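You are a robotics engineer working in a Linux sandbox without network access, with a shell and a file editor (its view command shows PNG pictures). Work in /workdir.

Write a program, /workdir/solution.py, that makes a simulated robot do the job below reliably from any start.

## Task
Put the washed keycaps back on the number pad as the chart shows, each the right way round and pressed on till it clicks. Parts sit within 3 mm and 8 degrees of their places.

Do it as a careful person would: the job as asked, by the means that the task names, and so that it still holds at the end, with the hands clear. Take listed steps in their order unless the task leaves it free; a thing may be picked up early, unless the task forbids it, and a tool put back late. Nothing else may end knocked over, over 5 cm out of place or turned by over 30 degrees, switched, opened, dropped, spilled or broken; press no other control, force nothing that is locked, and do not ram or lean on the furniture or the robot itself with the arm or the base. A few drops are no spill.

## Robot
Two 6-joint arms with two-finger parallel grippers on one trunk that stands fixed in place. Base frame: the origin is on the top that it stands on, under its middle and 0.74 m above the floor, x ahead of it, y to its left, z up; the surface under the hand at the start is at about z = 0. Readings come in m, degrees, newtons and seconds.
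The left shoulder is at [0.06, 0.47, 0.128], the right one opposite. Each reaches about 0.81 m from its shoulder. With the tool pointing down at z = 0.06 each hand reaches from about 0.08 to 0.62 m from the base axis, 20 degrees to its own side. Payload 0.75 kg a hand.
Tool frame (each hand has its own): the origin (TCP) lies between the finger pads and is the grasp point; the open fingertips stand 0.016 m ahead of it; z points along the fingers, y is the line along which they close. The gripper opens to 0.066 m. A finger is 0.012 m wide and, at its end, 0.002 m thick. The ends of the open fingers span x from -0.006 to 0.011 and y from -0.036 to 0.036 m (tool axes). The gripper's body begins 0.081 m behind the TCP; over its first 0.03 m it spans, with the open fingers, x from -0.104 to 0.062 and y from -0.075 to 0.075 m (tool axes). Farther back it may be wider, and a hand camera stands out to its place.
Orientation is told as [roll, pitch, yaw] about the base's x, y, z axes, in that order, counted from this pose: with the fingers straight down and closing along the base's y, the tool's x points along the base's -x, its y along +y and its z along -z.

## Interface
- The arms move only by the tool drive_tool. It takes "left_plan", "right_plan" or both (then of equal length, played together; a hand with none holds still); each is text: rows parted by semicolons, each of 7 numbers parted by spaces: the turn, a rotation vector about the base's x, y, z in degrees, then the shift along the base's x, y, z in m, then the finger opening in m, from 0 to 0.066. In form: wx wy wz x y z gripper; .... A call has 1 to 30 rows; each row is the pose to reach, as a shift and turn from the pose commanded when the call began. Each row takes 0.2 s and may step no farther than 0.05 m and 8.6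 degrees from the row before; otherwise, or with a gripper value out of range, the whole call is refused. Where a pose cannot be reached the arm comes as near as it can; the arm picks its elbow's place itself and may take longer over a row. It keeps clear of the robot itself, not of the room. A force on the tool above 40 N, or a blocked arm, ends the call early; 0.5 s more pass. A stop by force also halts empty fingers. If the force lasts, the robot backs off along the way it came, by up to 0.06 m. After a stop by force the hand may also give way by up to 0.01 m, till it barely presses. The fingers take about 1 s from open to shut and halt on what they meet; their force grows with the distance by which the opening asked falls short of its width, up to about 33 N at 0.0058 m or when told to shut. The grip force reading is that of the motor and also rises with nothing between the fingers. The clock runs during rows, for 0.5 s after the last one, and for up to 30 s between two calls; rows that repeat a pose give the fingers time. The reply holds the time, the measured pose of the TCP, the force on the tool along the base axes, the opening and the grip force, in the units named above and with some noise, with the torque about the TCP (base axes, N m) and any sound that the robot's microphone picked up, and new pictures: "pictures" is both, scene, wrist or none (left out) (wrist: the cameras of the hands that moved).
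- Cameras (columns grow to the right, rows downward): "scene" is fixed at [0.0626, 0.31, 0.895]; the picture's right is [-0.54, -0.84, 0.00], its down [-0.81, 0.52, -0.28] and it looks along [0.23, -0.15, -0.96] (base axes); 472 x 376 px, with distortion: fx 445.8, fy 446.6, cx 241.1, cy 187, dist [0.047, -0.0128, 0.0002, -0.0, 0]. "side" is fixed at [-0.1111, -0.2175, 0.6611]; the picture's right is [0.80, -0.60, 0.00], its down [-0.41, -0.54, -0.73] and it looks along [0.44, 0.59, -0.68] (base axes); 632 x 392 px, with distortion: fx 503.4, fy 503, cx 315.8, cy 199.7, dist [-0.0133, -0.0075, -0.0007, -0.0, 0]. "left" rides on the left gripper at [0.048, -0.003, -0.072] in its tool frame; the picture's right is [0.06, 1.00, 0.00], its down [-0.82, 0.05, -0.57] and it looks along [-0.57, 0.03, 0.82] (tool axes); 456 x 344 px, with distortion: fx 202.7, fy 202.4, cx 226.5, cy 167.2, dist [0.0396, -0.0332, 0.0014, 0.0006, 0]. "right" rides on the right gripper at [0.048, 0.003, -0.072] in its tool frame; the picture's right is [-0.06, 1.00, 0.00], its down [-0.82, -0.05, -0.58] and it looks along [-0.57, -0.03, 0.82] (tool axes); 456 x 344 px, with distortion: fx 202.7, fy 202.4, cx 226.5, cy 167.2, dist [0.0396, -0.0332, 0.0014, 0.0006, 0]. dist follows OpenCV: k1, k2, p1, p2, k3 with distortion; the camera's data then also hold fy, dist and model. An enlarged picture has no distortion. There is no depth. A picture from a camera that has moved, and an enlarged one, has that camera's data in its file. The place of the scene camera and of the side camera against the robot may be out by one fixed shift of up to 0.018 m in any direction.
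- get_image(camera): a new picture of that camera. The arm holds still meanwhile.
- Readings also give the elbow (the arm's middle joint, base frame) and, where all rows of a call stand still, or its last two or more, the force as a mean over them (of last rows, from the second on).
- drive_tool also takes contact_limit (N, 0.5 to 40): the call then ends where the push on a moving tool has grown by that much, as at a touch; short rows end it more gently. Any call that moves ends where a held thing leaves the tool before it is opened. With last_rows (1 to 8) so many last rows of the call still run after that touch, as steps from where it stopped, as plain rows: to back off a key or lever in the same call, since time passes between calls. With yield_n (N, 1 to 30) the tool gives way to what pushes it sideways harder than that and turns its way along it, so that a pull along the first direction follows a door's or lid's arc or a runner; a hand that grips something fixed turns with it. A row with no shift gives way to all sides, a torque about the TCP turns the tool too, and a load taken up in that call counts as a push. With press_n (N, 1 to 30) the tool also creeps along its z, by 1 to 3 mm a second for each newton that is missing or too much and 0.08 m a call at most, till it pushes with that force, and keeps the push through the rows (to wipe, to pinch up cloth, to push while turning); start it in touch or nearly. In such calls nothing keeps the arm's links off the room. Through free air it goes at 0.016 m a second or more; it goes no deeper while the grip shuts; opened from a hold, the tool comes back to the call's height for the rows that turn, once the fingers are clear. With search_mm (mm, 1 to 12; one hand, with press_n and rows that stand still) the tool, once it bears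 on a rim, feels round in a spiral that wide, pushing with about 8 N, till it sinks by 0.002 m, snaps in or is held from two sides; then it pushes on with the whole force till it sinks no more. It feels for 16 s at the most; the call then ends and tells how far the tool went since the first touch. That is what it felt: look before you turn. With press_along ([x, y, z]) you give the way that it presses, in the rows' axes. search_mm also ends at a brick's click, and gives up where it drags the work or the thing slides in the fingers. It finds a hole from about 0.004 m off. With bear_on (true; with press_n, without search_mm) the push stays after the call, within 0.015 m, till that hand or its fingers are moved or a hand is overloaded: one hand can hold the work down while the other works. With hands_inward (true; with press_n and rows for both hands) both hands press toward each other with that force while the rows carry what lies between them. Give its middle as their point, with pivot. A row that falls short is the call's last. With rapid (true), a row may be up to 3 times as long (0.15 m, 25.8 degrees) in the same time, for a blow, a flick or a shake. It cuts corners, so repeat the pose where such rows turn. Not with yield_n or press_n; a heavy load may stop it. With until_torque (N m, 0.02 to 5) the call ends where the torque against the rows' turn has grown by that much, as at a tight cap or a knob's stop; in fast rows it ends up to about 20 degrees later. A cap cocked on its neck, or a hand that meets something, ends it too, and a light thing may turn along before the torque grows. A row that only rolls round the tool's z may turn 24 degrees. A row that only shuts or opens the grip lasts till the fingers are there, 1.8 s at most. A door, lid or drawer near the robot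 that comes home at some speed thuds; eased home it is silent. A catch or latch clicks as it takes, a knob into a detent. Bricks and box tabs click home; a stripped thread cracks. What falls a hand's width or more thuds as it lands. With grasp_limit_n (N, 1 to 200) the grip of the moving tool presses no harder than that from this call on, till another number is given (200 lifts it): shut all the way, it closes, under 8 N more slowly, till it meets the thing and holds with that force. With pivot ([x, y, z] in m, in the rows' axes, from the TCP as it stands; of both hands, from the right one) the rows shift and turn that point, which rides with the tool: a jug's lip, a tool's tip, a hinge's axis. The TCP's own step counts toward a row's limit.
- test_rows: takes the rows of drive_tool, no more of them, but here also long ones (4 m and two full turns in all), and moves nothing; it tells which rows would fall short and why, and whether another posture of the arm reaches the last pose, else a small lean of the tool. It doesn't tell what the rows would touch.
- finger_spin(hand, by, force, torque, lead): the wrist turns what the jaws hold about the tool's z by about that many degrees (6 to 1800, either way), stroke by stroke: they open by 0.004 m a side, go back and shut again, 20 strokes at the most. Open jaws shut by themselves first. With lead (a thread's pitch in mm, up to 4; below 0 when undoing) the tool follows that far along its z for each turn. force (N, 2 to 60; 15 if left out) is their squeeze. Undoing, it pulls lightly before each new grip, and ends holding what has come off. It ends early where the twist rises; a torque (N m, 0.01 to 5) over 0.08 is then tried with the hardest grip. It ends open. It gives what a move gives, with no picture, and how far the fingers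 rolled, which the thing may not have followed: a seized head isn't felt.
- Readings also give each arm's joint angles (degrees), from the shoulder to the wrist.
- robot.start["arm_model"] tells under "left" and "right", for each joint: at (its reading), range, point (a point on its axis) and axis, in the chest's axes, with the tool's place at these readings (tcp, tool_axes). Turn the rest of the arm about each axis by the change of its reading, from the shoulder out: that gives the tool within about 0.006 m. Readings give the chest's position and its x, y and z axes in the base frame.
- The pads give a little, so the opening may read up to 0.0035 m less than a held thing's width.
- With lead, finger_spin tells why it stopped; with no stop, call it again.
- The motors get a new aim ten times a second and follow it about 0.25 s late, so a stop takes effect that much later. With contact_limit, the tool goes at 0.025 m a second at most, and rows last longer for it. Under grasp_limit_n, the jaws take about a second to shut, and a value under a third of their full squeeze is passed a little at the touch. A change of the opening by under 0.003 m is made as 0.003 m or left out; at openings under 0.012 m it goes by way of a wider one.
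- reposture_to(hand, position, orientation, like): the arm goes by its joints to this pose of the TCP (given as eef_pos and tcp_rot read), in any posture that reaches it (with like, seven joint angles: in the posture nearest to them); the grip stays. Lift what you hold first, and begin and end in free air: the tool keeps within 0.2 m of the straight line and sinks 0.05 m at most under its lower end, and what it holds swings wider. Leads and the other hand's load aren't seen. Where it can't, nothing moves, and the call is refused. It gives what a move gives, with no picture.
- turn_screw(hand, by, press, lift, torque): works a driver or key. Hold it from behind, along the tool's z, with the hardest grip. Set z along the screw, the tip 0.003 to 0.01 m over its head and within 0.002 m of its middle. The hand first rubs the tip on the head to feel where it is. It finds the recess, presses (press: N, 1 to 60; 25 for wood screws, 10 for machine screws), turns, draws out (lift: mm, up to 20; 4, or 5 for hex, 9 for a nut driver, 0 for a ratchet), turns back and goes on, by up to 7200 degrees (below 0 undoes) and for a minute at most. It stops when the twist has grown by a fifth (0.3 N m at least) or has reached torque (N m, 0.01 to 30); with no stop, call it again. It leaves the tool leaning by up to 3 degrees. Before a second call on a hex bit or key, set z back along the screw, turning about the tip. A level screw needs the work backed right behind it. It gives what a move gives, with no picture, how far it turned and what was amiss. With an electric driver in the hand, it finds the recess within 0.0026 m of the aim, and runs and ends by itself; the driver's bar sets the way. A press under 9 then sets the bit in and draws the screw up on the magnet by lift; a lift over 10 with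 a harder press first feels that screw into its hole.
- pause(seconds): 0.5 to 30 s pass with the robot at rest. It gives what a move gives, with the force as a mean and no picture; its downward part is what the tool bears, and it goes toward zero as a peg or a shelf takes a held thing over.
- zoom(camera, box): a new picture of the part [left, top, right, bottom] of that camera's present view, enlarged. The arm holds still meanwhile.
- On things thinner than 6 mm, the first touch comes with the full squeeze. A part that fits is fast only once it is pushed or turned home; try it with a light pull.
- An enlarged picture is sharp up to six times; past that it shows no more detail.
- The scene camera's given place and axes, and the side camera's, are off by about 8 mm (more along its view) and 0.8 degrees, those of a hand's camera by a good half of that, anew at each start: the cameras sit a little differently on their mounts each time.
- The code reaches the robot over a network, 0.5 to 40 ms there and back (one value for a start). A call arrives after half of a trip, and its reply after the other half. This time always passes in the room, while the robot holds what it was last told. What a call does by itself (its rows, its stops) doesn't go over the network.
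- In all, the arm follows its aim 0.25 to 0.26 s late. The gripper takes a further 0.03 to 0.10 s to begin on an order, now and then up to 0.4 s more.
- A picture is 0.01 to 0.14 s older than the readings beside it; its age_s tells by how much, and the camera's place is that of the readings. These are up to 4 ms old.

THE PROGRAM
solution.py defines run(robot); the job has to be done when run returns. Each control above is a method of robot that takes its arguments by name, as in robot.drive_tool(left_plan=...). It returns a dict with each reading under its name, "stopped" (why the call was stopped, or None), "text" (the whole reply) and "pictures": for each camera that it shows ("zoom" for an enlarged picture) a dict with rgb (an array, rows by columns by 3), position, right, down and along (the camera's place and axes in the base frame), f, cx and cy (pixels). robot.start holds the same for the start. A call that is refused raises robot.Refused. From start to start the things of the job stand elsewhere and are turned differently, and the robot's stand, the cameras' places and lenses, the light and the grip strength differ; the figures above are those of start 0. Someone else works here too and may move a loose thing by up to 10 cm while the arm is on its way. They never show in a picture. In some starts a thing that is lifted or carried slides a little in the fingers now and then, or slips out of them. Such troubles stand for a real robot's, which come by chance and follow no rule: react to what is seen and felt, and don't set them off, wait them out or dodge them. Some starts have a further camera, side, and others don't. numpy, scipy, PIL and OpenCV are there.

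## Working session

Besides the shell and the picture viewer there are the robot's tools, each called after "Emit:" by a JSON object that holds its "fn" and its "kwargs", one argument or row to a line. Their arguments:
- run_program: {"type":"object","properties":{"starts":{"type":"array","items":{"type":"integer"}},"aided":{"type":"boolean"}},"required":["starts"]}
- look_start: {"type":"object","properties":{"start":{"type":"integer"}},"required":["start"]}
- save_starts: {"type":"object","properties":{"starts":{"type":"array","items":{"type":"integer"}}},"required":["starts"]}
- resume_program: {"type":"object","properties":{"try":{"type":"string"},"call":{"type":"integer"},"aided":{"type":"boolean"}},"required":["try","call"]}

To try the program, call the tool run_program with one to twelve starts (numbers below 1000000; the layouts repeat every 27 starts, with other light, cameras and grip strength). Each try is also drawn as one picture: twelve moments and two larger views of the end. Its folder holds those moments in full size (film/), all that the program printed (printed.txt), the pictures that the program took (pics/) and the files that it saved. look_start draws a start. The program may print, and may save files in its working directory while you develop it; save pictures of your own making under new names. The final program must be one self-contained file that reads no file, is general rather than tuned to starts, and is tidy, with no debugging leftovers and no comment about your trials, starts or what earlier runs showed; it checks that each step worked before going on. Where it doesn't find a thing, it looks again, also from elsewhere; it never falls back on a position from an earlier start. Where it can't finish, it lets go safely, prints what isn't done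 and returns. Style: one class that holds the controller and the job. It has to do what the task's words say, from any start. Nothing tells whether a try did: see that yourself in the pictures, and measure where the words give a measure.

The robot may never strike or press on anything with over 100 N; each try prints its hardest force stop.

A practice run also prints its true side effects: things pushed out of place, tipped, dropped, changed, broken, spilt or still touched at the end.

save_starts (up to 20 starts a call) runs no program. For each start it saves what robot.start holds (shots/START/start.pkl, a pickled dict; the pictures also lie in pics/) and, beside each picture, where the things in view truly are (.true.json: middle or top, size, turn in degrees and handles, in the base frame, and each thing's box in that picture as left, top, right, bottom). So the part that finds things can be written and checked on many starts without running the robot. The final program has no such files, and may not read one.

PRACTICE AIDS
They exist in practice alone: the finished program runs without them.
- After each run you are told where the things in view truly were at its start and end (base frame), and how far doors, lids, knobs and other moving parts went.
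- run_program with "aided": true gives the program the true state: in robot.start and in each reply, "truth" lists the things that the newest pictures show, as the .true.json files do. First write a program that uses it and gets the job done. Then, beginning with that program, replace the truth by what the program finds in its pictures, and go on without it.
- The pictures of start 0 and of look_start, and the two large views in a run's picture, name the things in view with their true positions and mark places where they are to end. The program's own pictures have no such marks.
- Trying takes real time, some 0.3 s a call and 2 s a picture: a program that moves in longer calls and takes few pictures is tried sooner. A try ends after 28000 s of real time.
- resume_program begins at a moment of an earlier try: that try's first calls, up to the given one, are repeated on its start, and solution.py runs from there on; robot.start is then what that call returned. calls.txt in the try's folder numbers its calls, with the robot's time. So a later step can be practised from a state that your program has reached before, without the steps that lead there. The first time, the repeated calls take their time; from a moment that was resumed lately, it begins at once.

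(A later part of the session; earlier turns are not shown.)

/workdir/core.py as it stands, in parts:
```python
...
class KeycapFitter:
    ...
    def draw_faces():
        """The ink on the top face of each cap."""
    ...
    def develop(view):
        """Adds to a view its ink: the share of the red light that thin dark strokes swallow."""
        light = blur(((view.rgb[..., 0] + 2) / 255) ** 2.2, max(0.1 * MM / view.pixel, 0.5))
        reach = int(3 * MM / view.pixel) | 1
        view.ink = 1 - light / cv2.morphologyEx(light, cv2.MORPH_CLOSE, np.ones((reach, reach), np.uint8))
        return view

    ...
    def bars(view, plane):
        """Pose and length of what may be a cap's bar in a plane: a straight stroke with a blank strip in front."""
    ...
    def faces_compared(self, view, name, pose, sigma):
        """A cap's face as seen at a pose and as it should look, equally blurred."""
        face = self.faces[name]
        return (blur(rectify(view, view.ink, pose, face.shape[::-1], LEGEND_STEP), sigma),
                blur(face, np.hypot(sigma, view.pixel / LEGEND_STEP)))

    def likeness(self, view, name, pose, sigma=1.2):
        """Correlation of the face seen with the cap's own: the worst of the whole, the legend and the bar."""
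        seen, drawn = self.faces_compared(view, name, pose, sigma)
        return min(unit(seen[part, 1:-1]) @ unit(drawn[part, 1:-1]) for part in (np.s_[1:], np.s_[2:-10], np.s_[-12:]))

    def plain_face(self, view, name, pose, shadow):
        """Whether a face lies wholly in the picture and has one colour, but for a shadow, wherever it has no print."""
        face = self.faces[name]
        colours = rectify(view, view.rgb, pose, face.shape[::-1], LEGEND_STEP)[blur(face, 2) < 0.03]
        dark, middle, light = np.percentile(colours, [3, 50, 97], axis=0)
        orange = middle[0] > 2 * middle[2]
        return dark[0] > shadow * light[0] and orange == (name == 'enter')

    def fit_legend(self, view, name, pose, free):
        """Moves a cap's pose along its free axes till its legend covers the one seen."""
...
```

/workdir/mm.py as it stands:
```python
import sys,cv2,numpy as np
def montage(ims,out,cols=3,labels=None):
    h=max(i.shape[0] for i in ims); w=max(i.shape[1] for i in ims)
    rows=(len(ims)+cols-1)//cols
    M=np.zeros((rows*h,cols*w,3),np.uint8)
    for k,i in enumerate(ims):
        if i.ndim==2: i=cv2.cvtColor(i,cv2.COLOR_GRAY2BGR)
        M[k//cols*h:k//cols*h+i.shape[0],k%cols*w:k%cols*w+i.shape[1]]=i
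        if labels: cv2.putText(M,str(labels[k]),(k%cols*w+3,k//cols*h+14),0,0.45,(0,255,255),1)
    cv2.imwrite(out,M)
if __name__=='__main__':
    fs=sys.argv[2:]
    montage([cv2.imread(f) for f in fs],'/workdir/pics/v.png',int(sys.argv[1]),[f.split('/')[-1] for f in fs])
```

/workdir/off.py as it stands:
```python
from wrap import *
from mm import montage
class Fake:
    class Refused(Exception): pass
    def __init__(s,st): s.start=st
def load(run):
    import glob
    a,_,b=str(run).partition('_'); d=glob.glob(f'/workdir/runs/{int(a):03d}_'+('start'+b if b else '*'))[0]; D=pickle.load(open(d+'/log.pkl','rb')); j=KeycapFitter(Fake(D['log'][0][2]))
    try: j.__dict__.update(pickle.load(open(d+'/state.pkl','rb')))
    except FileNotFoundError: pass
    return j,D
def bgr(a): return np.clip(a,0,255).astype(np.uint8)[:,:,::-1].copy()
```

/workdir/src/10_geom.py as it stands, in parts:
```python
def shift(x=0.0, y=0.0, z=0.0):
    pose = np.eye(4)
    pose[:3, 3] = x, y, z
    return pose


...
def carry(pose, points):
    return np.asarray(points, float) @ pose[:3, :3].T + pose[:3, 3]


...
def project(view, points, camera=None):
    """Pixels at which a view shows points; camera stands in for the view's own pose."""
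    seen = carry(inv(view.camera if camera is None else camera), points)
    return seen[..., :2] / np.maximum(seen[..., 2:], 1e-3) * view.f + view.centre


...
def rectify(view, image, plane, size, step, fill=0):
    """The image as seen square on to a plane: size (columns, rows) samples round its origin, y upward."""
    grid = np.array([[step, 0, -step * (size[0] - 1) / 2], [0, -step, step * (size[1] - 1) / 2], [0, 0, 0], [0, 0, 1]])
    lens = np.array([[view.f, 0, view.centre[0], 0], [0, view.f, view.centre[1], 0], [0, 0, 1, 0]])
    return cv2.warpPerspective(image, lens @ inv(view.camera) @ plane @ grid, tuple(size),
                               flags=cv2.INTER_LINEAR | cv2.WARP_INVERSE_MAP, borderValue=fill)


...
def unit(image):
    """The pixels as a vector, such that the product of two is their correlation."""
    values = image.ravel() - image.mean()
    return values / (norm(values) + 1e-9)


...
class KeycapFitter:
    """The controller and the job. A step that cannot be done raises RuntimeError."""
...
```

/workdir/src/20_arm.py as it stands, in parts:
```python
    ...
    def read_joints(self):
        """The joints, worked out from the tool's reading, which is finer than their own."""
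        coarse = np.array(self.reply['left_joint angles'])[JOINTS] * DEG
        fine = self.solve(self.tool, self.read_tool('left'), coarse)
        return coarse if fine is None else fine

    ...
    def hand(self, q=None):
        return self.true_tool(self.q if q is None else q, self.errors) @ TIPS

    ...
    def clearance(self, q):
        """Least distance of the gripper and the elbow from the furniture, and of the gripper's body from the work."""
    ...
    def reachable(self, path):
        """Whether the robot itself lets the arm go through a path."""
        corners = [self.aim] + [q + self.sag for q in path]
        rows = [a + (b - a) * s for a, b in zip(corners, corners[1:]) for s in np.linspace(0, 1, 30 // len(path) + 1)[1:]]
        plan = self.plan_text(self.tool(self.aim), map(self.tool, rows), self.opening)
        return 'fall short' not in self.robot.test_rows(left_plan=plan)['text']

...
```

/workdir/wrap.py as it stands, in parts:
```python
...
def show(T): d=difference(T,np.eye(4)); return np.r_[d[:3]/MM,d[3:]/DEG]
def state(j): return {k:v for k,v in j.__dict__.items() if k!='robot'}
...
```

```bash
cd /workdir; cut -c1-210 runs/020_start0/trace.txt | sed 's/array//g; s/  */ /g' | head -75
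```

```text
#107 82s num TROUBLE Traceback (most recent call last): | File "/workdir/core.py", line 831, in pick_up | grip = self.reach_for(name) | File "/workdir/core.py", line 820, in reach_for | raise Runtim
#116 95s slash picked 4.0:(0.3 1.6 5.4)2N 0.0:(-0.1 0.4 0.2)2N w 0.0138 held (([-1. , -0. , -4.2, -0.2, 10.1, 0. ]), 1)
#121 99s slash held (([-0.8, 0.2, -3.4, 2.3, 9.3, -0.6]), 1) pad [247.97 250.72 -90.29]
#127 106s slash slip True 7.0:(-2.2 1.7 6.3)1N 2.8:(-2.0 1.3 1.4)0N 1.6:(-1.4 1.2 0.3)0N 0.8:(0.3 -0.2 1.1)-1N -2.4:(0.7 -0.7 -0.8)0N -1.8:(1.3 -1.7 -1.3)1N
#130 110s slash press True 34.5[ 1 0 10] 33.5[ 3 -2 18] 33.6[3 0 0]
#133 113s slash done pad [249.31 249.89 -91.29]
#142 125s star picked 4.0:(0.2 -0.7 4.5)1N 0.0:(-0.5 0.7 -2.2)1N w 0.0146 held (([-1.7, -0. , -6.8, -0. , 0.1, 0.3]), 0)
#147 130s star held (([-1.9, 0.1, -6.1, 0.9, 2.3, -0. ]), 0) pad [249.05 249.67 -91.26]
#150 133s star slip True 7.0:(-1.3 2.1 6.1)0N 2.8:(0.4 0.2 3.9)1N -2.4:(-0.6 0.1 -2.7)2N
#152 136s star press True 33.9[ 1 0 15] 34.0[0 0 4]
#155 140s star done pad [248.95 249.84 -91.29]
#164 150s minus picked 4.0:(-0.2 -0.3 4.6)2N 0.0:(-0.7 0.1 -0.2)2N w 0.0138 held (([-0.5, 0. , -4.7, -0. , 0.1, -0.5]), 0)
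#169 154s minus TROUBLE all last): | File "/workdir/tracer.py", line 15, in measure_held | def measure_held(s,name): super().measure_held(name); s.say(' held',s.grip(),'pad',show(s.pad)[[0,1,5]]) | 
#187 181s seven TROUBLE Traceback (most recent call last): | File "/workdir/core.py", line 349, in glide | self.send(rows + rows[-1:]) | ~~~~~~~~~^^^^^^^^^^^^^^^^^^ | File "/workdir/core.py", line 3
#199 196s eight picked 4.0:(-0.0 -1.1 3.7)2N 0.0:(-1.0 -1.0 0.6)1N w 0.0135 held (([ 0.8, 0. , -3.7, 0. , -10. , -0.1]), -1)
#204 202s eight held (([-0.8, 0. , -2.7, -0.3, -9.3, 0.3]), -1) pad [248.87 249.78 -91.21]
#208 206s eight slip True 7.0:(-0.8 -0.7 7.3)1N 2.8:(-1.0 -0.3 3.3)2N 1.6:(-0.6 0.3 1.0)2N -2.4:(-0.4 0.1 -2.4)2N
#211 210s eight press True 34.5[ 0 1 15] 33.4[-1 -1 20] 33.4[1 0 4]
#214 214s eight done pad [248.75 249.99 -91.22]
#223 225s nine picked 4.0:(-0.9 0.9 3.8)2N 0.0:(-0.8 1.0 0.0)1N w 0.0143 held (([-0.4, -0. , -3.1, -0.2, 29.8, 0.1]), 1)
#228 232s nine held (([ 0.3, -0.2, -3.2, -3.4, 21.6, -0.3]), 1) pad [248.99 249.75 -91.18]
#235 240s nine slip True 7.0:(0.8 0.7 9.0)-1N 2.8:(1.0 0.9 6.3)-0N 1.6:(0.2 -0.3 2.0)0N -2.4:(0.4 -0.4 0.4)2N -0.6:(0.4 -0.3 0.1)4N -0.9:(0.5 -0.2 -0.2)7N 0.3:(-0.6 0.1 -1.5)0N
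#238 244s nine press True 34.1[ 1 0 14] 33.2[ 0 0 23] 33.7[ 1 0 -2]
#241 247s nine done pad [247.75 251.63 -90.7 ]
#250 260s plus picked 4.0:(-1.2 0.3 3.8)1N 0.0:(-0.8 0.4 0.2)0N w 0.0328 held (([-0.1, -0. , -4.3, -0.3, 10. , -0. ]), 0)
#255 264s plus held (([ 0.2, 0.2, -3.1, 0.4, 7.1, 0.6]), 0) pad [247.61 251.9 -90.71]
#264 274s plus slip True 7.0:(-0.4 1.1 2.8)1N 2.8:(-0.6 1.3 1.1)-1N 1.6:(-0.7 1.1 0.4)-1N 0.8:(0.3 0.5 1.0)-1N -2.4:(0.2 0.2 -0.4)-0N -1.4:(0.2 0.1 -0.5)1N -1.5:(1.1 -0.8 -0.6)1N -1.6:(0.4 0.7 -0.7)0N -1.7:(
#267 278s plus press True 34.6[2 0 9] 33.3[ 2 -1 19] 33.6[ 1 -2 -2]
#270 281s plus done pad [246.71 253.1 -90.71]
#283 293s four picked 4.0:(-0.9 0.3 5.2)2N 0.0:(0.1 0.3 -0.9)2N w 0.0151 held (([-0.6, -0. , -3.9, -0. , 30.3, 0.1]), -2)
#288 301s four held (([-0.6, -0. , -3.9, -1.6, 31. , -0.1]), 2) pad [246.66 253.24 -90.74]
#291 304s four slip True 7.0:(0.7 1.3 6.4)0N 2.8:(0.3 0.0 3.1)1N -2.4:(-1.8 -0.4 -1.9)2N
#293 307s four press True 34.3[ 0 0 18] 34.3[ 0 -3 6]
#296 310s four done pad [245.68 252.6 -89.82]
#305 324s five picked 4.0:(-0.1 0.0 4.5)-0N 0.0:(-0.5 -0.3 -0.2)1N w 0.0143 held (([-1.6, -0. , -6. , -0.1, 10.5, -0. ]), 1)
#310 329s five held (([-1. , 0.1, -5. , 0.2, 9.7, 0.4]), 1) pad [245.82 252.41 -89.93]
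#313 332s five slip True 7.0:(-1.0 -0.3 6.9)1N 2.8:(-0.2 -0.8 3.7)1N -2.4:(-0.2 -0.1 -3.3)3N
#315 335s five press True 33.5[ 2 -1 16] 33.6[ 0 -2 3]
#318 338s five done pad [244.93 254.86 -89.39]
#327 349s six picked 4.0:(-1.2 -0.4 5.2)2N 0.0:(-1.2 -0.6 -0.2)1N w 0.014 held (([-0.9, -0. , -4.2, -0.1, 10.2, 0.2]), 1)
#332 353s six held (([-0.5, 0.1, -4.3, 0.9, 9.1, -0.8]), 1) pad [244.88 254.63 -89.35]
#337 359s six slip True 7.0:(-0.4 -0.6 5.9)1N 2.8:(-0.6 1.0 2.1)1N 1.6:(-1.6 0.5 0.8)1N 0.8:(-1.7 0.5 0.7)0N -2.4:(0.5 -1.1 -1.4)1N
#340 362s six press True 35.3[ 1 -1 13] 34.4[ 3 -3 18] 34.6[-1 0 -3]
#343 366s six done pad [243.74 255.33 -89.01]
#352 377s one picked 4.0:(-1.1 1.2 2.6)1N 0.0:(0.5 1.4 0.1)-0N w 0.0135 held (([-1.3, 0. , -3.7, 0.2, 10.1, 0.1]), 0)
#357 382s one held (([-1. , 0.1, -3.3, 0.9, 8.3, -0.1]), 0) pad [243.69 255.68 -88.89]
#360 386s one slip True 7.0:(-0.3 0.2 5.4)1N 2.8:(-0.3 0.7 3.6)1N -2.4:(-0.2 0.2 -1.7)1N
#362 388s one press True 34.2[ 1 -3 12] 34.5[ 1 0 -4]
#365 391s one done pad [242.6 256.58 -89.03]
#374 405s two picked 4.0:(0.5 0.6 4.7)1N 0.0:(-0.4 -0.7 0.1)2N w 0.0143 held (([ 0.3, 0. , -5.7, 0.1, 9.8, 0.1]), 0)
#379 413s two held (([ 0.3, -0.1, -5.3, -0.5, 9.7, 1.5]), 0) pad [242.8 256.77 -89.02]
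#382 416s two slip True 7.0:(0.3 0.8 6.5)2N 2.8:(0.4 0.5 2.4)1N -2.4:(0.4 -0.1 -2.3)2N
#384 419s two press True 34.2[ 0 -2 18] 34.3[ 2 -4 4]
#387 422s two done pad [243.08 256.95 -89.09]
#396 435s three picked 4.0:(-0.8 0.1 3.7)1N 0.0:(-1.1 -0.4 0.5)2N w 0.0135 held (([-0.3, -0. , -3.4, -0.2, 9.8, -0.1]), 0)
#401 441s three held (([-0.6, 0.1, -3.2, 0.2, 8. , 0.9]), 0) pad [243.48 256.89 -89.16]
#404 445s three slip True 7.0:(-0.2 -0.2 6.1)1N 2.8:(0.5 -0.4 3.6)1N -2.4:(-0.2 0.5 -2.4)1N
#406 447s three press True 34.1[ 2 -3 15] 34.1[ 0 -2 2]
#409 451s three done pad [243.29 256.74 -89.25]
#418 465s enter picked 4.0:(-1.1 0.2 4.5)2N 0.0:(0.1 -0.2 0.6)2N w 0.0138 held (([ -0.1, 0. , -3.9, 0. , -10.2, -0.2]), -1)
#419 465s enter TROUBLE Traceback (most recent call last): | File "/workdir/tracer.py", line 22, in seat | def seat(s,name): r=super().seat(name); s.say(' done pad',show(s.pad)[[0,1,5]]); return r | 
#455 500s zero picked 4.0:(2.9 -3.6 7.9)2N 0.0:(1.7 -2.0 1.0)0N 0.0:(0.0 -0.1 -2.6)1N w 0.0343 held (([ -1.1, -0. , -6.5, -0.1, -19.8, -0.3]), 1)
#460 505s zero held (([ -1.4, 0.2, -5.2, -0.3, -20.1, -0.1]), 1) pad [243.29 256.93 -89.26]
#464 510s zero slip True 7.0:(0.3 0.8 7.3)1N 2.8:(1.1 0.7 3.8)1N 1.6:(0.3 0.1 1.4)1N -2.4:(-0.1 -0.2 -1.9)2N
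#467 513s zero press True 34.9[ 3 -1 12] 34.5[ 6 -3 18] 34.1[ 3 -2 1]
#473 519s zero done pad [242.45 258.03 -89.4 ]
#482 531s dot picked 4.0:(-1.0 0.8 4.1)1N 0.0:(-0.3 -0.0 -0.6)2N w 0.0143 held (([-0.7, -0. , -5.2, -0.2, 9.9, -0.4]), 0)
#487 537s dot held (([-0.1, 0. , -4.9, 0.1, 7.7, 0.2]), 0) pad [242.1 257.64 -89.28]
#490 540s dot slip True 7.0:(0.2 1.9 5.8)1N 2.8:(0.6 0.4 3.9)0N -2.4:(0.4 0.3 -1.6)1N
#492 543s dot press True 34.3[ 1 -1 17] 34.4[0 0 0]
#495 546s dot done pad [242.73 257.96 -89.31]
#508 561s num picked 4.0:(1.4 1.2 3.8)2N 0.0:(0.8 0.5 0.8)1N 0.0:(-0.6 0.3 -0.7)1N w 0.0151 held (([-0.3, 0. , -3.8, 0. , 30.1, -0.1]), 0)
#513 566s num held (([-0.1, -0.1, -4.5, -1.3, 31.4, -0.1]), 0) pad [242.85 258.15 -89.18]
#517 571s num slip True 7.0:(-1.4 2.4 11.1)-1N 2.8:(-0.7 1.3 3.0)0N 1.6:(0.1 0.5 1.0)1N -2.4:(0.4 -0.6 -1.8)0N
#520 575s num press True 35.1[-4 3 19] 34.6[-4 4 23] 34.9[-2 2 0]
```

```bash
cd /workdir && for s in 0 1 2 3; do echo == $s; grep TROUBLE runs/020_start$s/trace.txt | sed 's/TROUBLE.*\(RuntimeError\|Refused\)/ /' | cut -c1-100; ls runs/020_start$s/state*.pkl | sed 's/.*state//; s/.pkl//' | sort -n | tr '\n' ' '; echo; done; du -sh runs/020*; df -h . | tail -1
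```

```text
== 0
#107 82s num  : the arm cannot get at it | 
#169 154s minus  : it is not seen in the fingers | 
#187 181s seven  : stopped in row 3 (left hand): the held thing left the tool; the commanded pose is
#419 465s enter  : it cannot be set on as it is held | 
#537 594s minus  : it is not seen in the fingers | 
#633 713s minus  : it does not stay where it is seen | 
#694 769s minus  : it does not stay where it is seen | 
91 107 133 155 177 188 214 241 270 296 318 343 365 387 409 427 473 498 523 545 575 600 643 
== 1
#107 91s num  : it cannot be set on as it is held | 
#153 150s star  : stopped in row 4 (left hand): the held thing left the tool; the commanded pose is 
#193 199s minus  : it is not seen in the fingers | 
#214 225s seven  : it cannot be set on as it is held | 
#304 338s four  : it cannot be set on as it is held | 
#348 393s six  : it cannot be set on as it is held | 
#540 622s num  : it cannot be set on as it is held | 
#962 950s star  : it is nowhere to be seen | 
#997 989s seven  : it cannot be set on as it is held | 
#1022 1013s four  : it cannot be set on as it is held | 
#1052 1044s six  : it cannot be set on as it is held | 
#1076 1070s num  : it cannot be set on as it is held | 
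#1578 1432s star  : it is nowhere to be seen | 
#1591 1445s seven  : it cannot be set on as it is held | 
#1617 1468s four  : it cannot be set on as it is held | 
#1638 1489s six  : it cannot be set on as it is held | 
#1662 1514s num  : it cannot be set on as it is held | 
#2165 1869s star  : it is nowhere to be seen | 
#2178 1882s seven  : it cannot be set on as it is held | 
95 115 137 154 201 222 244 268 294 312 335 356 381 404 448 474 500 527 548 962 984 1005 1030 1063 1084 1578 1599 1625 1649 1670 2165 2186 2223 
== 2
#241 266s star  : it does not click on | 
#263 297s minus  : it is not seen in the fingers | 
#330 376s nine  : it cannot be set on as it is held | 
#493 581s three  : stopped in row 6 (left hand): the held thing left the tool; the commanded pose is
#632 748s nine  : it cannot be set on as it is held | 
#1108 1076s three  : it is nowhere to be seen | 
#1124 1092s nine  : it cannot be set on as it is held | 
#1594 1455s three  : it is nowhere to be seen | 
#1610 1475s nine  : stopped in row 6 (left hand): the held thing left the tool; the commanded pose i
#2111 1833s three  : it is nowhere to be seen | 
85 109 177 248 271 293 318 338 361 384 408 433 459 482 493 517 543 572 596 619 640 1111 1132 1597 1611 
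== 3
#204 220s minus  : it is not seen in the fingers | 
#229 252s seven  : it cannot be set on as it is held | 
#498 583s zero  : it is not seen in the fingers | 
#546 645s minus  : row 1 steps farther than a row can; nothing moved | 
#567 672s seven  : it cannot be set on as it is held | 
#618 735s minus  : it is not seen in the fingers | 
89 115 149 174 212 237 263 285 312 335 357 384 408 432 455 484 506 532 554 575 601 626 652 
142M	runs/020_start0
402M	runs/020_start1
397M	runs/020_start2
124M	runs/020_start3
/dev/vda        252G  3.9G   78G   5% /
```

```bash
cd /workdir && cat >> off.py <<'E'
def at(run,call):
    """controller state nearest before a call, with joints as at that call"""
    import glob,re
    a,_,b=str(run).partition('_'); d=glob.glob(f'/workdir/runs/{int(a):03d}_'+('start'+b if b else '*'))[0]
    if at.d!=d: at.D=None; at.D=pickle.load(open(d+'/log.pkl','rb')); at.d=d
    D=at.D
    n=max(k for k in (int(re.findall(r'state(\d+)',f)[0]) for f in glob.glob(d+'/state*.pkl')) if k<=call)
    j=KeycapFitter.__new__(KeycapFitter); j.__dict__.update(pickle.load(open(f'{d}/state{n}.pkl','rb'))); j.faces=j.draw_faces()
    j.reply=[x for n_,k,x in D['log'][:call+1] if 'left_eef_pos' in x][-1]; j.q=j.read_joints(); j.robot=Fake(None)
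    return j,D
at.d=None
def view(D,call):
    v=[v for l,v in D['V'] if l.startswith(f'#{call} ')][0]; v=SimpleNamespace(**vars(v)); v.rgb=v.rgb.astype(np.float32); return KeycapFitter.develop(v)
E
cat > d2.py <<'E'
from off import *
for run,calls in (('20_0',[107,419]),('20_1',[107,214,304,348,540,997,1022,1052]),('20_2',[330,632]),('20_3',[229,567])):
    for c in calls:
        j,D=at(run,c); print('==',run,c,'q',(j.q/DEG).round(0),'hand',show(j.hand())[:3].round(),'clear %.1f'%(j.clearance(j.q)/MM))
        k=c
        while D['log'][k][0]=='test_rows' and k>c-2: print('   ',k,D['log'][k][2]['text'][:330].replace('\n',' | ')); k-=1
E
python3 d2.py
```

```text
== 20_0 107 q [ 35.  24.  50. -10. 112. -70.] hand [440. 246. 251.] clear 98.6
    107 left hand would fall short: row 21, 22, 23, 24, 25, 26, 27, 28 (row 21: the arm would meet the robot's body; short by 0.005 m and 1.0 degrees; no clear posture reaches the last pose from here)
    106 left hand would fall short: row 21, 22, 23, 24, 25, 26, 27, 28 (row 21: the arm would meet the robot's body; short by 0.005 m and 1.0 degrees; no clear posture reaches the last pose from here)
== 20_0 419 q [ 10. -23. 144.  -5.  50.  21.] hand [285. 442.  62.] clear 13.2
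    419 left hand would fall short: row 14, 15, 16, 17, 18, 19, 20, 21, 22, 23, 24, 25, 26, 27, 28 (row 14: joint 6 at its end (1 is at the shoulder); short by 0.004 m and 51.0 degrees; another posture of the arm reaches the last pose)
== 20_1 107 q [ 86.  -8. 136.  -5.  77.  -5.] hand [104. 326.  59.] clear 18.6
    107 left hand would fall short: row 21, 22, 23, 24, 25, 26, 27, 28 (row 21: joint 6 at its end (1 is at the shoulder); short by 0.004 m and 59.0 degrees; another posture of the arm reaches the last pose)
    106 left hand would fall short: row 20, 21, 22, 23, 24, 25, 26, 27, 28 (row 20: joint 6 at its end (1 is at the shoulder); short by 0.001 m and 64.0 degrees; another posture of the arm reaches the last pose)
== 20_1 214 q [ 67.  -4. 126.  -9.  59. -59.] hand [212. 227.  61.] clear 25.3
    214 left hand would fall short: row 14, 15, 16, 17, 18, 19, 20, 21, 22, 23, 24, 25, 26, 27, 28 (row 14: joint 6 at its end (1 is at the shoulder); short by 0.001 m and 64.0 degrees; another posture of the arm reaches the last pose)
    213 left hand would fall short: row 13, 14, 15, 16, 17, 18, 19, 20, 21, 22, 23, 24, 25, 26, 27, 28 (row 13: joint 6 at its end (1 is at the shoulder); short by 0.01 m and 88.0 degrees; another posture of the arm reaches the last pose)
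== 20_1 304 q [  3. -26. 146.  11.  58. -99.] hand [248. 427.  61.] clear 32.8
    304 left hand would fall short: row 14, 15, 16, 17, 18, 19, 20, 21, 22, 23, 24, 25, 26, 27, 28 (row 14: joint 6 at its end (1 is at the shoulder); short by 0.001 m and 48.0 degrees; another posture of the arm reaches the last pose)
== 20_1 348 q [52. 17. 98.  1. 62. 63.] hand [321. 140.  57.] clear 81.2
    348 left hand would fall short: row 14, 15, 16, 17, 18, 19, 20, 21, 22, 23, 24, 25, 26, 27, 28 (row 14: joint 6 at its end (1 is at the shoulder); short by 0.001 m and 57.0 degrees; another posture of the arm reaches the last pose)
    347 left hand would fall short: row 14, 15, 16, 17, 18, 19, 20, 21, 22, 23, 24, 25, 26, 27, 28 (row 14: joint 6 at its end (1 is at the shoulder); short by 0.0 m and 57.0 degrees; another posture of the arm reaches the last pose)
== 20_1 540 q [  73.   10.  108.    1.   60. -105.] hand [184. 110.  59.] clear 62.3
    540 left hand would fall short: row 12, 13, 14, 15, 16, 17, 18, 19, 20, 21, 22, 23, 24, 25, 26, 27, 28 (row 12: joint 6 at its end (1 is at the shoulder); short by 0.002 m and 127.0 degrees; another posture of the arm reaches the last pose)
    539 left hand would fall short: row 12, 13, 14, 15, 16, 17, 18, 19, 20, 21, 22, 23, 24, 25, 26, 27, 28 (row 12: joint 6 at its end (1 is at the shoulder); short by 0.011 m and 126.0 degrees; another posture of the arm reaches the last pose)
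== 20_1 997 q [ 20.  -5. 127.   1.  55. -98.] hand [345. 374.  60.] clear 26.2
    997 left hand would fall short: row 14, 15, 16, 17, 18, 19, 20, 21, 22, 23, 24, 25, 26, 27, 28 (row 14: joint 6 at its end (1 is at the shoulder); short by 0.001 m and 58.0 degrees; another posture of the arm reaches the last pose)
    996 left hand would fall short: row 14, 15, 16, 17, 18, 19, 20, 21, 22, 23, 24, 25, 26, 27, 28 (row 14: joint 6 at its end (1 is at the shoulder); short by 0.0 m and 59.0 degrees; another posture of the arm reaches the last pose)
== 20_1 1022 q [  59.   16.   99.    9.   67. -120.] hand [250. 116.  59.] clear 67.1
    1022 left hand would fall short: row 12, 13, 14, 15, 16, 17, 18, 19, 20, 21, 22, 23, 24, 25, 26, 27, 28 (row 12: joint 6 at its end (1 is at the shoulder); short by 0.001 m and 123.0 degrees; another posture of the arm reaches the last pose)
    1021 left hand would fall short: row 12, 13, 14, 15, 16, 17, 18, 19, 20, 21, 22, 23, 24, 25, 26, 27, 28 (row 12: joint 6 at its end (1 is at the shoulder); short by 0.006 m and 122.0 degrees; another posture of the arm reaches the last pose)
== 20_1 1052 q [  57.   16.   99.    1.   62. -119.] hand [300. 125.  59.] clear 76.7
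    1052 left hand would fall short: row 12, 13, 14, 15, 16, 17, 18, 19, 20, 21, 22, 23, 24, 25, 26, 27, 28 (row 12: joint 6 at its end (1 is at the shoulder); short by 0.001 m and 124.0 degrees; another posture of the arm reaches the last pose)
    1051 left hand would fall short: row 12, 13, 14, 15, 16, 17, 18, 19, 20, 21, 22, 23, 24, 25, 26, 27, 28 (row 12: joint 6 at its end (1 is at the shoulder); short by 0.006 m and 124.0 degrees; another posture of the arm reaches the last pose)
== 20_2 330 q [ 73.  -7. 136.  -5.  79.  -9.] hand [135. 326.  58.] clear 19.8
    330 left hand would fall short: row 21, 22, 23, 24, 25, 26, 27, 28 (row 21: joint 6 at its end (1 is at the shoulder); short by 0.002 m and 33.0 degrees; another posture of the arm reaches the last pose)
    329 left hand would fall short: row 21, 22, 23, 24, 25, 26, 27, 28 (row 21: joint 6 at its end (1 is at the shoulder); short by 0.001 m and 33.0 degrees; another posture of the arm reaches the last pose)
== 20_2 632 q [  18.   -4.  126.    2.   58. -102.] hand [344. 374.  59.] clear 34.3
    632 left hand would fall short: row 13, 14, 15, 16, 17, 18, 19, 20, 21, 22, 23, 24, 25, 26, 27, 28 (row 13: joint 6 at its end (1 is at the shoulder); short by 0.002 m and 70.0 degrees; another posture of the arm reaches the last pose)
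    631 left hand would fall short: row 13, 14, 15, 16, 17, 18, 19, 20, 21, 22, 23, 24, 25, 26, 27, 28 (row 13: joint 6 at its end (1 is at the shoulder); short by 0.003 m and 70.0 degrees; another posture of the arm reaches the last pose)
== 20_3 229 q [  91.    4.  119.   -6.   37. -168.] hand [70. 71. 55.] clear 32.2
    229 left hand would fall short: row 12 (row 12: joint 6 at its end (1 is at the shoulder); short by 0.001 m and 209.0 degrees; another posture of the arm reaches the last pose)
    228 left hand would fall short: row 12 (row 12: joint 6 at its end (1 is at the shoulder); short by 0.012 m and 206.0 degrees; another posture of the arm reaches the last pose)
== 20_3 567 q [ 44.  -2. 123.  -2.  58.  73.] hand [280. 266.  60.] clear 21.9
    567 left hand would fall short: row 14, 15, 16, 17, 18, 19, 20, 21, 22, 23, 24, 25, 26, 27, 28 (row 14: joint 6 at its end (1 is at the shoulder); short by 0.002 m and 60.0 degrees; another posture of the arm reaches the last pose)
    566 left hand would fall short: row 14, 15, 16, 17, 18, 19, 20, 21, 22, 23, 24, 25, 26, 27, 28 (row 14: joint 6 at its end (1 is at the shoulder); short by 0.004 m and 60.0 degrees; another posture of the arm reaches the last pose)
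```

```bash
cd /workdir && cat > d2.py <<'E'
from off import *
j,D=at('20_3',546)
for k in range(536,552):
    n,a,x=D['log'][k]; p=a.get('left_plan','').split(';')
    print(k,n,len(p),p[0][:60],'|',p[-1][:62],x.get('left_joint angles'),x.get('left_ft_force'))
print(j.sag/DEG,j.band/DEG)
ims=[];lab=[]
for run,cs in (('20_3',[204,498,618]),('20_0',[169,537]),('20_1',[193]),('20_2',[263])):
    for c in cs:
        j,D=at(run,c); ims.append(bgr(view(D,c).rgb)); lab.append(f'{run} {c}')
j,D=at('20_0',633)
for l,v in D['V']:
    if 600<int(l.split()[0][1:])<633: ims.append(bgr(v.rgb)); lab.append(l)
montage([cv2.resize(i,None,fx=.6,fy=.6,interpolation=cv2.INTER_AREA) for i in ims[:15]],'pics/v.png',5,lab)
E
python3 d2.py
```

```text
536 drive_tool 6 1.23379 -0.47832 -1.16894 0.00237 0.00071 -0.01352 0.02600 |  1.19895 -0.81226 -5.57478 0.00433 -0.00030 -0.04966 0.02600 [79.7, 6.7, 0.0, 121.2, -2.0, 51.9, -45.7] [-0.5, -0.6, 1.6]
537 zoom 1  |  None None
538 drive_tool 4 -0.07524 0.00723 0.14022 0.00019 -0.00041 -0.00263 0.02600 |  -0.22581 0.02282 0.42110 0.00057 -0.00116 -0.00788 0.02600 [79.7, 7.8, 0.0, 121.7, -2.2, 50.1, -45.1] [-0.7, -1.1, 2.6]
539 drive_tool 3 -0.02636 0.07868 0.01116 0.00002 -0.00001 -0.00180 0.02600 |  -0.05284 0.15665 0.02325 0.00004 -0.00000 -0.00360 0.02600 [79.7, 8.3, 0.0, 122.0, -2.2, 49.3, -45.1] [0.4, -1.2, 1.1]
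540 drive_tool 2 0.00000 0.00000 0.00000 0.00000 0.00000 0.00000 0.00000 |  0.00000 0.00000 0.00000 0.00000 0.00000 0.00000 0.00000 [79.7, 8.3, 0.0, 122.0, -2.1, 49.2, -45.2] [1.5, 0.4, 2.2]
541 drive_tool 9 -1.73161 -0.32639 0.34501 0.00039 -0.00735 0.01518 0.00000 |  -1.69859 -0.61049 0.75890 0.00120 -0.00621 0.06345 0.00000 [79.7, 2.4, 0.0, 117.7, -2.1, 59.1, -44.7] [0.0, -0.7, -2.4]
542 test_rows 30 -0.27639 0.19024 8.30296 0.00972 -0.00392 0.00168 0.00000 |  -4.82835 1.17641 124.06266 0.16340 -0.02038 -0.03809 0.00000 None None
543 drive_tool 19 0.97775 0.26060 4.15442 0.00433 -0.00095 -0.00594 0.00000 |  -4.64301 0.80946 124.78795 0.16510 -0.02117 0.01771 0.00000 [58.7, 15.4, 0.0, 94.7, -3.7, 69.7, 58.9] [-1.3, 4.0, -0.3]
544 zoom 1  |  None None
545 drive_tool 6 0.19168 0.75173 -0.25761 -0.00237 0.00295 -0.01067 0.00000 |  -0.62385 1.93267 -0.26891 -0.00098 0.00538 -0.04052 0.00000 [57.5, 17.4, 0.0, 99.0, -1.8, 63.1, 57.3] [0.3, -1.8, 1.4]
546 zoom 1  |  None None
547 drive_tool 8 -1.42844 -0.93811 0.02245 0.00298 -0.00452 0.01850 0.00000 |  -1.40673 -0.97288 0.12193 0.00267 -0.00364 0.05083 0.00000 [57.5, 15.1, 0.0, 95.1, -1.8, 69.4, 57.2] [-0.5, -1.4, -2.5]
548 test_rows 30 1.53128 -0.86150 0.24225 -0.01704 -0.00153 -0.00325 0.00000 |  6.37462 -24.54982 0.22072 -0.17566 0.04495 -0.08685 0.00000 None None
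549 drive_tool 12 2.39348 -0.76240 0.15396 -0.01533 0.00381 -0.00717 0.00000 |  6.30306 -25.01678 0.50069 -0.20126 0.04102 -0.02686 0.00000 [100.3, 5.2, 0.0, 118.0, -27.5, 70.9, 112.0] [-0.5, -4.1, -1.5]
550 drive_tool 7 0.69536 0.05056 -0.10989 0.00300 -0.00015 -0.01186 0.00000 |  0.30986 1.01172 -0.51210 0.02162 0.00525 -0.05015 0.00000 [96.6, 8.5, 0.0, 123.4, -29.7, 60.8, 113.0] [-0.5, -0.1, 1.1]
551 drive_tool 4 0.03701 -0.00323 0.02678 0.00032 0.00007 -0.00299 0.00000 |  0.11421 0.00107 0.07892 0.00095 0.00030 -0.00896 0.00000 [96.5, 9.8, 0.0, 123.9, -30.4, 59.2, 113.9] [0.0, -0.8, 1.0]
[ 0.52 -0.07 -0.25 -0.41  0.11  0.28] [0.05 0.58 0.5  0.35 0.23 0.15]
```

View /workdir/pics/v.png

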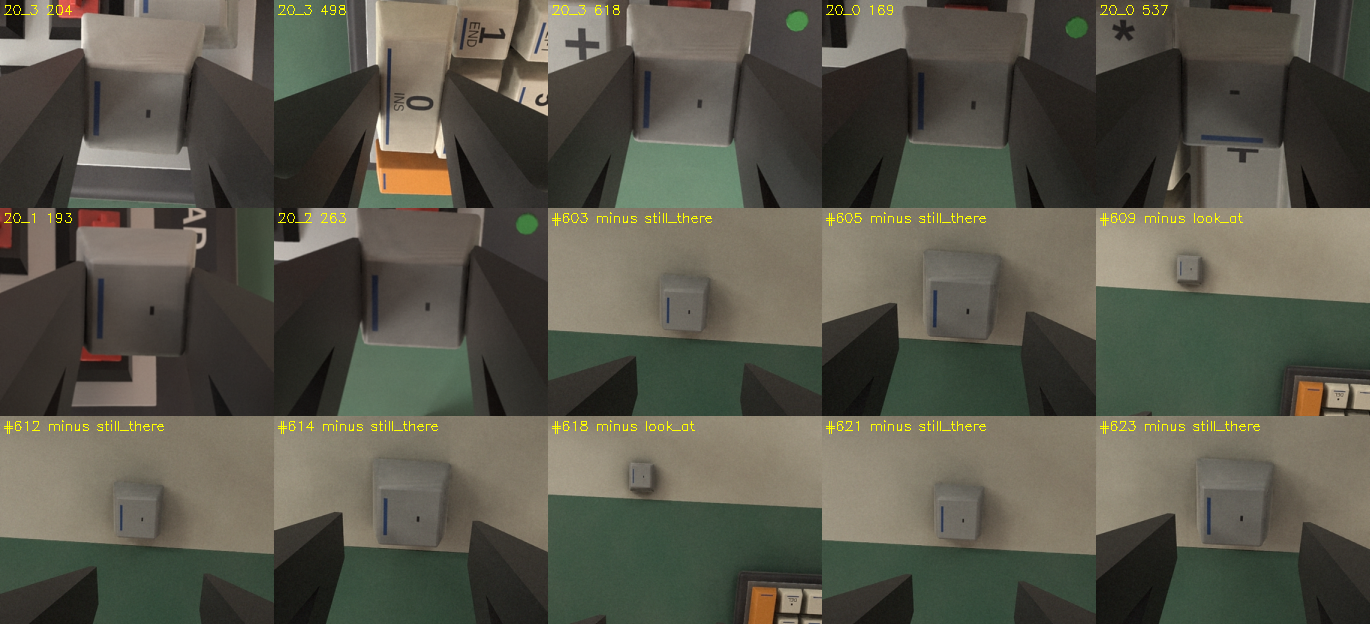

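```bash
cd /workdir && cat > d2.py <<'E'
from off import *
ims=[];lab=[]; keep=[]
for run,cs in (('20_3',[204,498,546,618]),('20_0',[169,537,605,614]),('20_1',[193]),('20_2',[263])):
    for c in cs:
        j,D=at(run,c); v=view(D,c); n='zero' if c==498 else 'minus'
        if c in(605,614): plane=shift(z=CAP_HEIGHT); free=LEVEL
        else: plane=shift(z=j.hand()[2,3]+4.2*MM); free=ANY_WAY
        best=[]
        for b,l in j.bars(v,plane):
            g=b@shift(y=BAR_AHEAD); best.append((unit(j.faces_compared(v,n,g,3)[0])@unit(j.faces_compared(v,n,g,3)[1]),l,g))
        s,l,g=max(best,key=lambda e:e[0]); p=j.fit_legend(v,n,g,free)
        se,dr=j.faces_compared(v,n,p,1.2)
        print(run,c,'%.2f len %.1f pre %.2f post %.2f'%(s,l/MM,j.likeness(v,n,g,3),j.likeness(v,n,p)),[round(float(unit(se[part, 1:-1]) @ unit(dr[part, 1:-1])),2) for part in (np.s_[1:], np.s_[2:-10], np.s_[-12:])],j.plain_face(v,n,p,.25),j.plain_face(v,n,p,.6),show(inv(g)@p))
        ims.append(cv2.resize(bgr(np.dstack([rectify(v,v.ink,p,(60,60),LEGEND_STEP)*400]*3)),None,fx=4,fy=4,interpolation=0)); lab.append(c)
montage(ims,'pics/v.png',5,lab)
E
python3 d2.py
```

```text
20_3 204 0.96 len 7.4 pre 0.76 post 0.85 [0.96, 0.85, 0.97] True False [  0.34   0.21   0.64 -11.08  22.63  -3.57]
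20_3 498 0.57 len 9.5 pre 0.53 post 0.64 [0.71, 0.75, 0.64] True False [-4.7  -1.2  -3.53 17.46  4.09 -3.35]
20_3 546 0.96 len 8.8 pre 0.64 post 0.82 [0.98, 0.82, 1.0] True True [-0.24 -0.11  0.25  1.03 -0.54 -0.09]
20_3 618 0.96 len 7.9 pre 0.55 post 0.74 [0.97, 0.74, 0.99] True True [-0.37 -0.05  0.68  0.88  1.2  -0.17]
20_0 169 0.95 len 7.8 pre 0.55 post 0.76 [0.97, 0.76, 0.98] True False [-0.16 -0.1   0.05  1.52  1.87  0.11]
20_0 537 0.94 len 8.3 pre 0.65 post 0.77 [0.96, 0.77, 0.99] True True [ 0.06 -1.24 -2.21 -2.04  2.25 -1.54]
20_0 605 0.91 len 8.8 pre 0.40 post 0.68 [0.96, 0.68, 0.98] True True [-0.38 -0.02  0.    0.    0.    0.02]
20_0 614 0.93 len 9.0 pre 0.60 post 0.78 [0.97, 0.78, 0.98] True True [ 0.61 -0.04  0.    0.    0.   -0.37]
20_1 193 0.95 len 7.8 pre 0.61 post 0.78 [0.97, 0.78, 0.99] True False [-0.39  0.3  -1.52 20.5  19.87  0.82]
20_2 263 0.94 len 8.0 pre 0.63 post 0.81 [0.96, 0.81, 0.96] True False [-0.45  0.03  1.18 -0.46 -5.4   0.17]
```

View /workdir/pics/v.png

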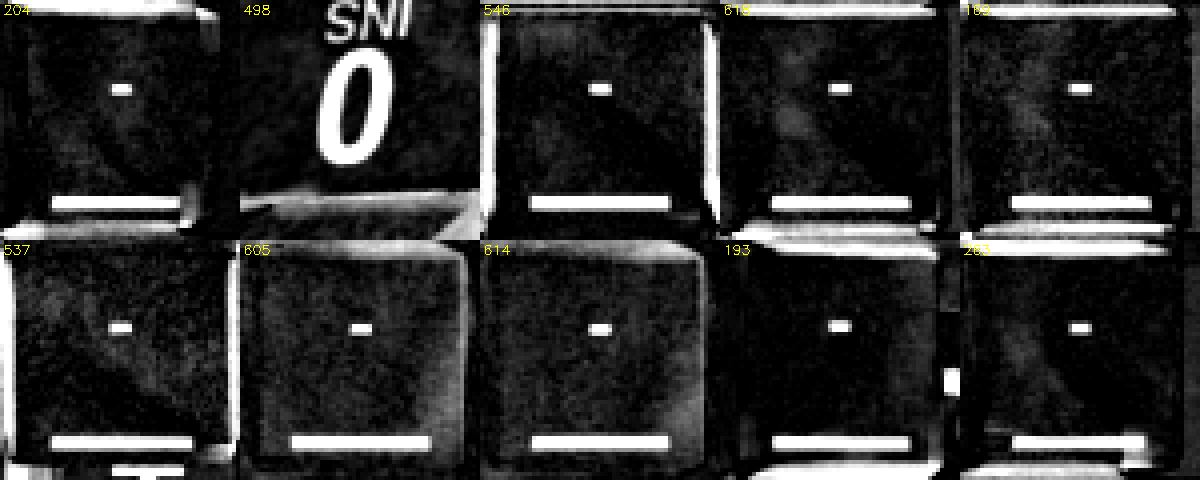

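```bash
cd /workdir && cat > d2.py <<'E'
from off import *
ims=[];lab=[]
for run,c,n in (('20_0',187,'seven'),('20_1',153,'star'),('20_2',493,'three'),('20_2',1610,'nine')):
    j,D=at(run,c)
    for k in range(c-3,c+2):
        f,a,x=D['log'][k]
        if f=='drive_tool':
            t=[t for t in x['truth'] if t['name'].startswith(n)]
            print(run,k,len(a['left_plan'].split(';')),x['time'],x['left_eef_pos'],x['left_gripper_width'],x['left_grip_force'],t and [t[0][q] for q in('centre','size','yaw','tilt')])
    x=[x for f,a,x in D['log'][c+1:c+20] if 'truth' in x][-1]; t=[t for t in x['truth'] if t['name'].startswith(n)]; print('   later',t)
    if t:
        P=np.array(t[0]['centre']); m=0
        for l,v in D['V']:
            if int(l.split()[0][1:])>c and m<6:
                px=project(v,P)
                if (px>50).all() and (px<[400,290]).all() and carry(inv(v.camera),P)[2]>0:
                    h=int(0.05/v.pixel); ims.append(cv2.resize(cv2.getRectSubPix(bgr(v.rgb),(h,h),tuple(map(float,px))),(220,220),interpolation=cv2.INTER_CUBIC)); lab.append(l); m+=1
montage(ims,'pics/v.png',6,lab)
E
python3 d2.py
```

```text
20_0 184 4 178.2 [0.083, 0.1524, 0.0252] 0.026 0.1 [[0.085, 0.151, 0.006], [0.018, 0.018, 0.012], 110.0, 0]
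20_0 185 3 179.3 [0.083, 0.1515, 0.0222] 0.026 0.0 [[0.085, 0.151, 0.006], [0.018, 0.018, 0.012], 110.0, 0]
20_0 186 2 180.4 [0.083, 0.1517, 0.0218] 0.0138 32.9 [[0.085, 0.152, 0.006], [0.018, 0.018, 0.012], 110.0, 0]
20_0 187 9 181.4 [0.0815, 0.1518, 0.0318] 0.0 25.9 [[0.085, 0.153, 0.006], [0.018, 0.018, 0.012], 109.0, 0]
20_0 188 9 183.7 [0.0725, 0.1439, 0.0971] 0.0 26.0 [[0.085, 0.153, 0.006], [0.018, 0.018, 0.012], 109.0, 0]
   later [{'name': 'seven keycap', 'centre': [0.085, 0.153, 0.006], 'size': [0.018, 0.018, 0.012], 'yaw': 109.0, 'tilt': 0, 'foot_top_z': [0.0, 0.012]}]
20_1 150 6 146.9 [0.3347, 0.2386, 0.0636] 0.0152 32.9 [[0.337, 0.241, 0.047], [0.018, 0.018, 0.012], -89.0, 2]
20_1 152 4 148.3 [0.332, 0.2402, 0.0554] 0.0152 33.0 [[0.335, 0.244, 0.04], [0.018, 0.018, 0.012], -90.0, 4]
20_1 153 4 150.2 [0.3333, 0.233, 0.0545] 0.0 25.1 [[0.34, 0.241, 0.03], [0.018, 0.018, 0.012], -94.0, 26]
20_1 154 8 152.3 [0.3373, 0.2302, 0.1024] 0.0 25.2 [[0.425, 0.212, 0.008], [0.018, 0.018, 0.012], 29.0, 100]
   later [{'name': 'star keycap', 'centre': [0.425, 0.212, 0.008], 'size': [0.018, 0.018, 0.012], 'yaw': 29.0, 'tilt': 100, 'foot_top_z': [-0.002, 0.018]}]
20_2 490 2 576.2 [0.225, 0.0375, 0.021] 0.0148 32.7 [[0.226, 0.034, 0.006], [0.018, 0.018, 0.012], -23.0, 0]
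20_2 491 9 578.5 [0.2252, 0.037, 0.069] 0.0148 32.7 [[0.227, 0.034, 0.054], [0.018, 0.018, 0.012], -23.0, 1]
20_2 493 12 580.7 [0.2306, 0.0901, 0.0908] 0.0 23.6 [[0.194, 0.05, 0.008], [0.018, 0.018, 0.012], 110.0, 100]
   later [{'name': 'three keycap', 'centre': [0.194, 0.05, 0.008], 'size': [0.018, 0.018, 0.012], 'yaw': 110.0, 'tilt': 100, 'foot_top_z': [-0.002, 0.018]}]
20_2 1608 15 1473.1 [0.2652, 0.1464, 0.099] 0.0141 33.0 [[0.264, 0.148, 0.082], [0.018, 0.018, 0.012], -90.0, 2]
20_2 1610 6 1474.9 [0.2665, 0.1482, 0.0649] 0.0 25.1 [[0.263, 0.149, 0.03], [0.018, 0.018, 0.012], -91.0, 0]
20_2 1611 8 1477.0 [0.2671, 0.1486, 0.0979] 0.0 25.6 [[0.263, 0.149, 0.03], [0.018, 0.018, 0.012], -91.0, 0]
   later [{'name': 'nine keycap', 'centre': [0.263, 0.149, 0.03], 'size': [0.018, 0.018, 0.012], 'yaw': -91.0, 'tilt': 0, 'foot_top_z': [0.024, 0.036]}]
```

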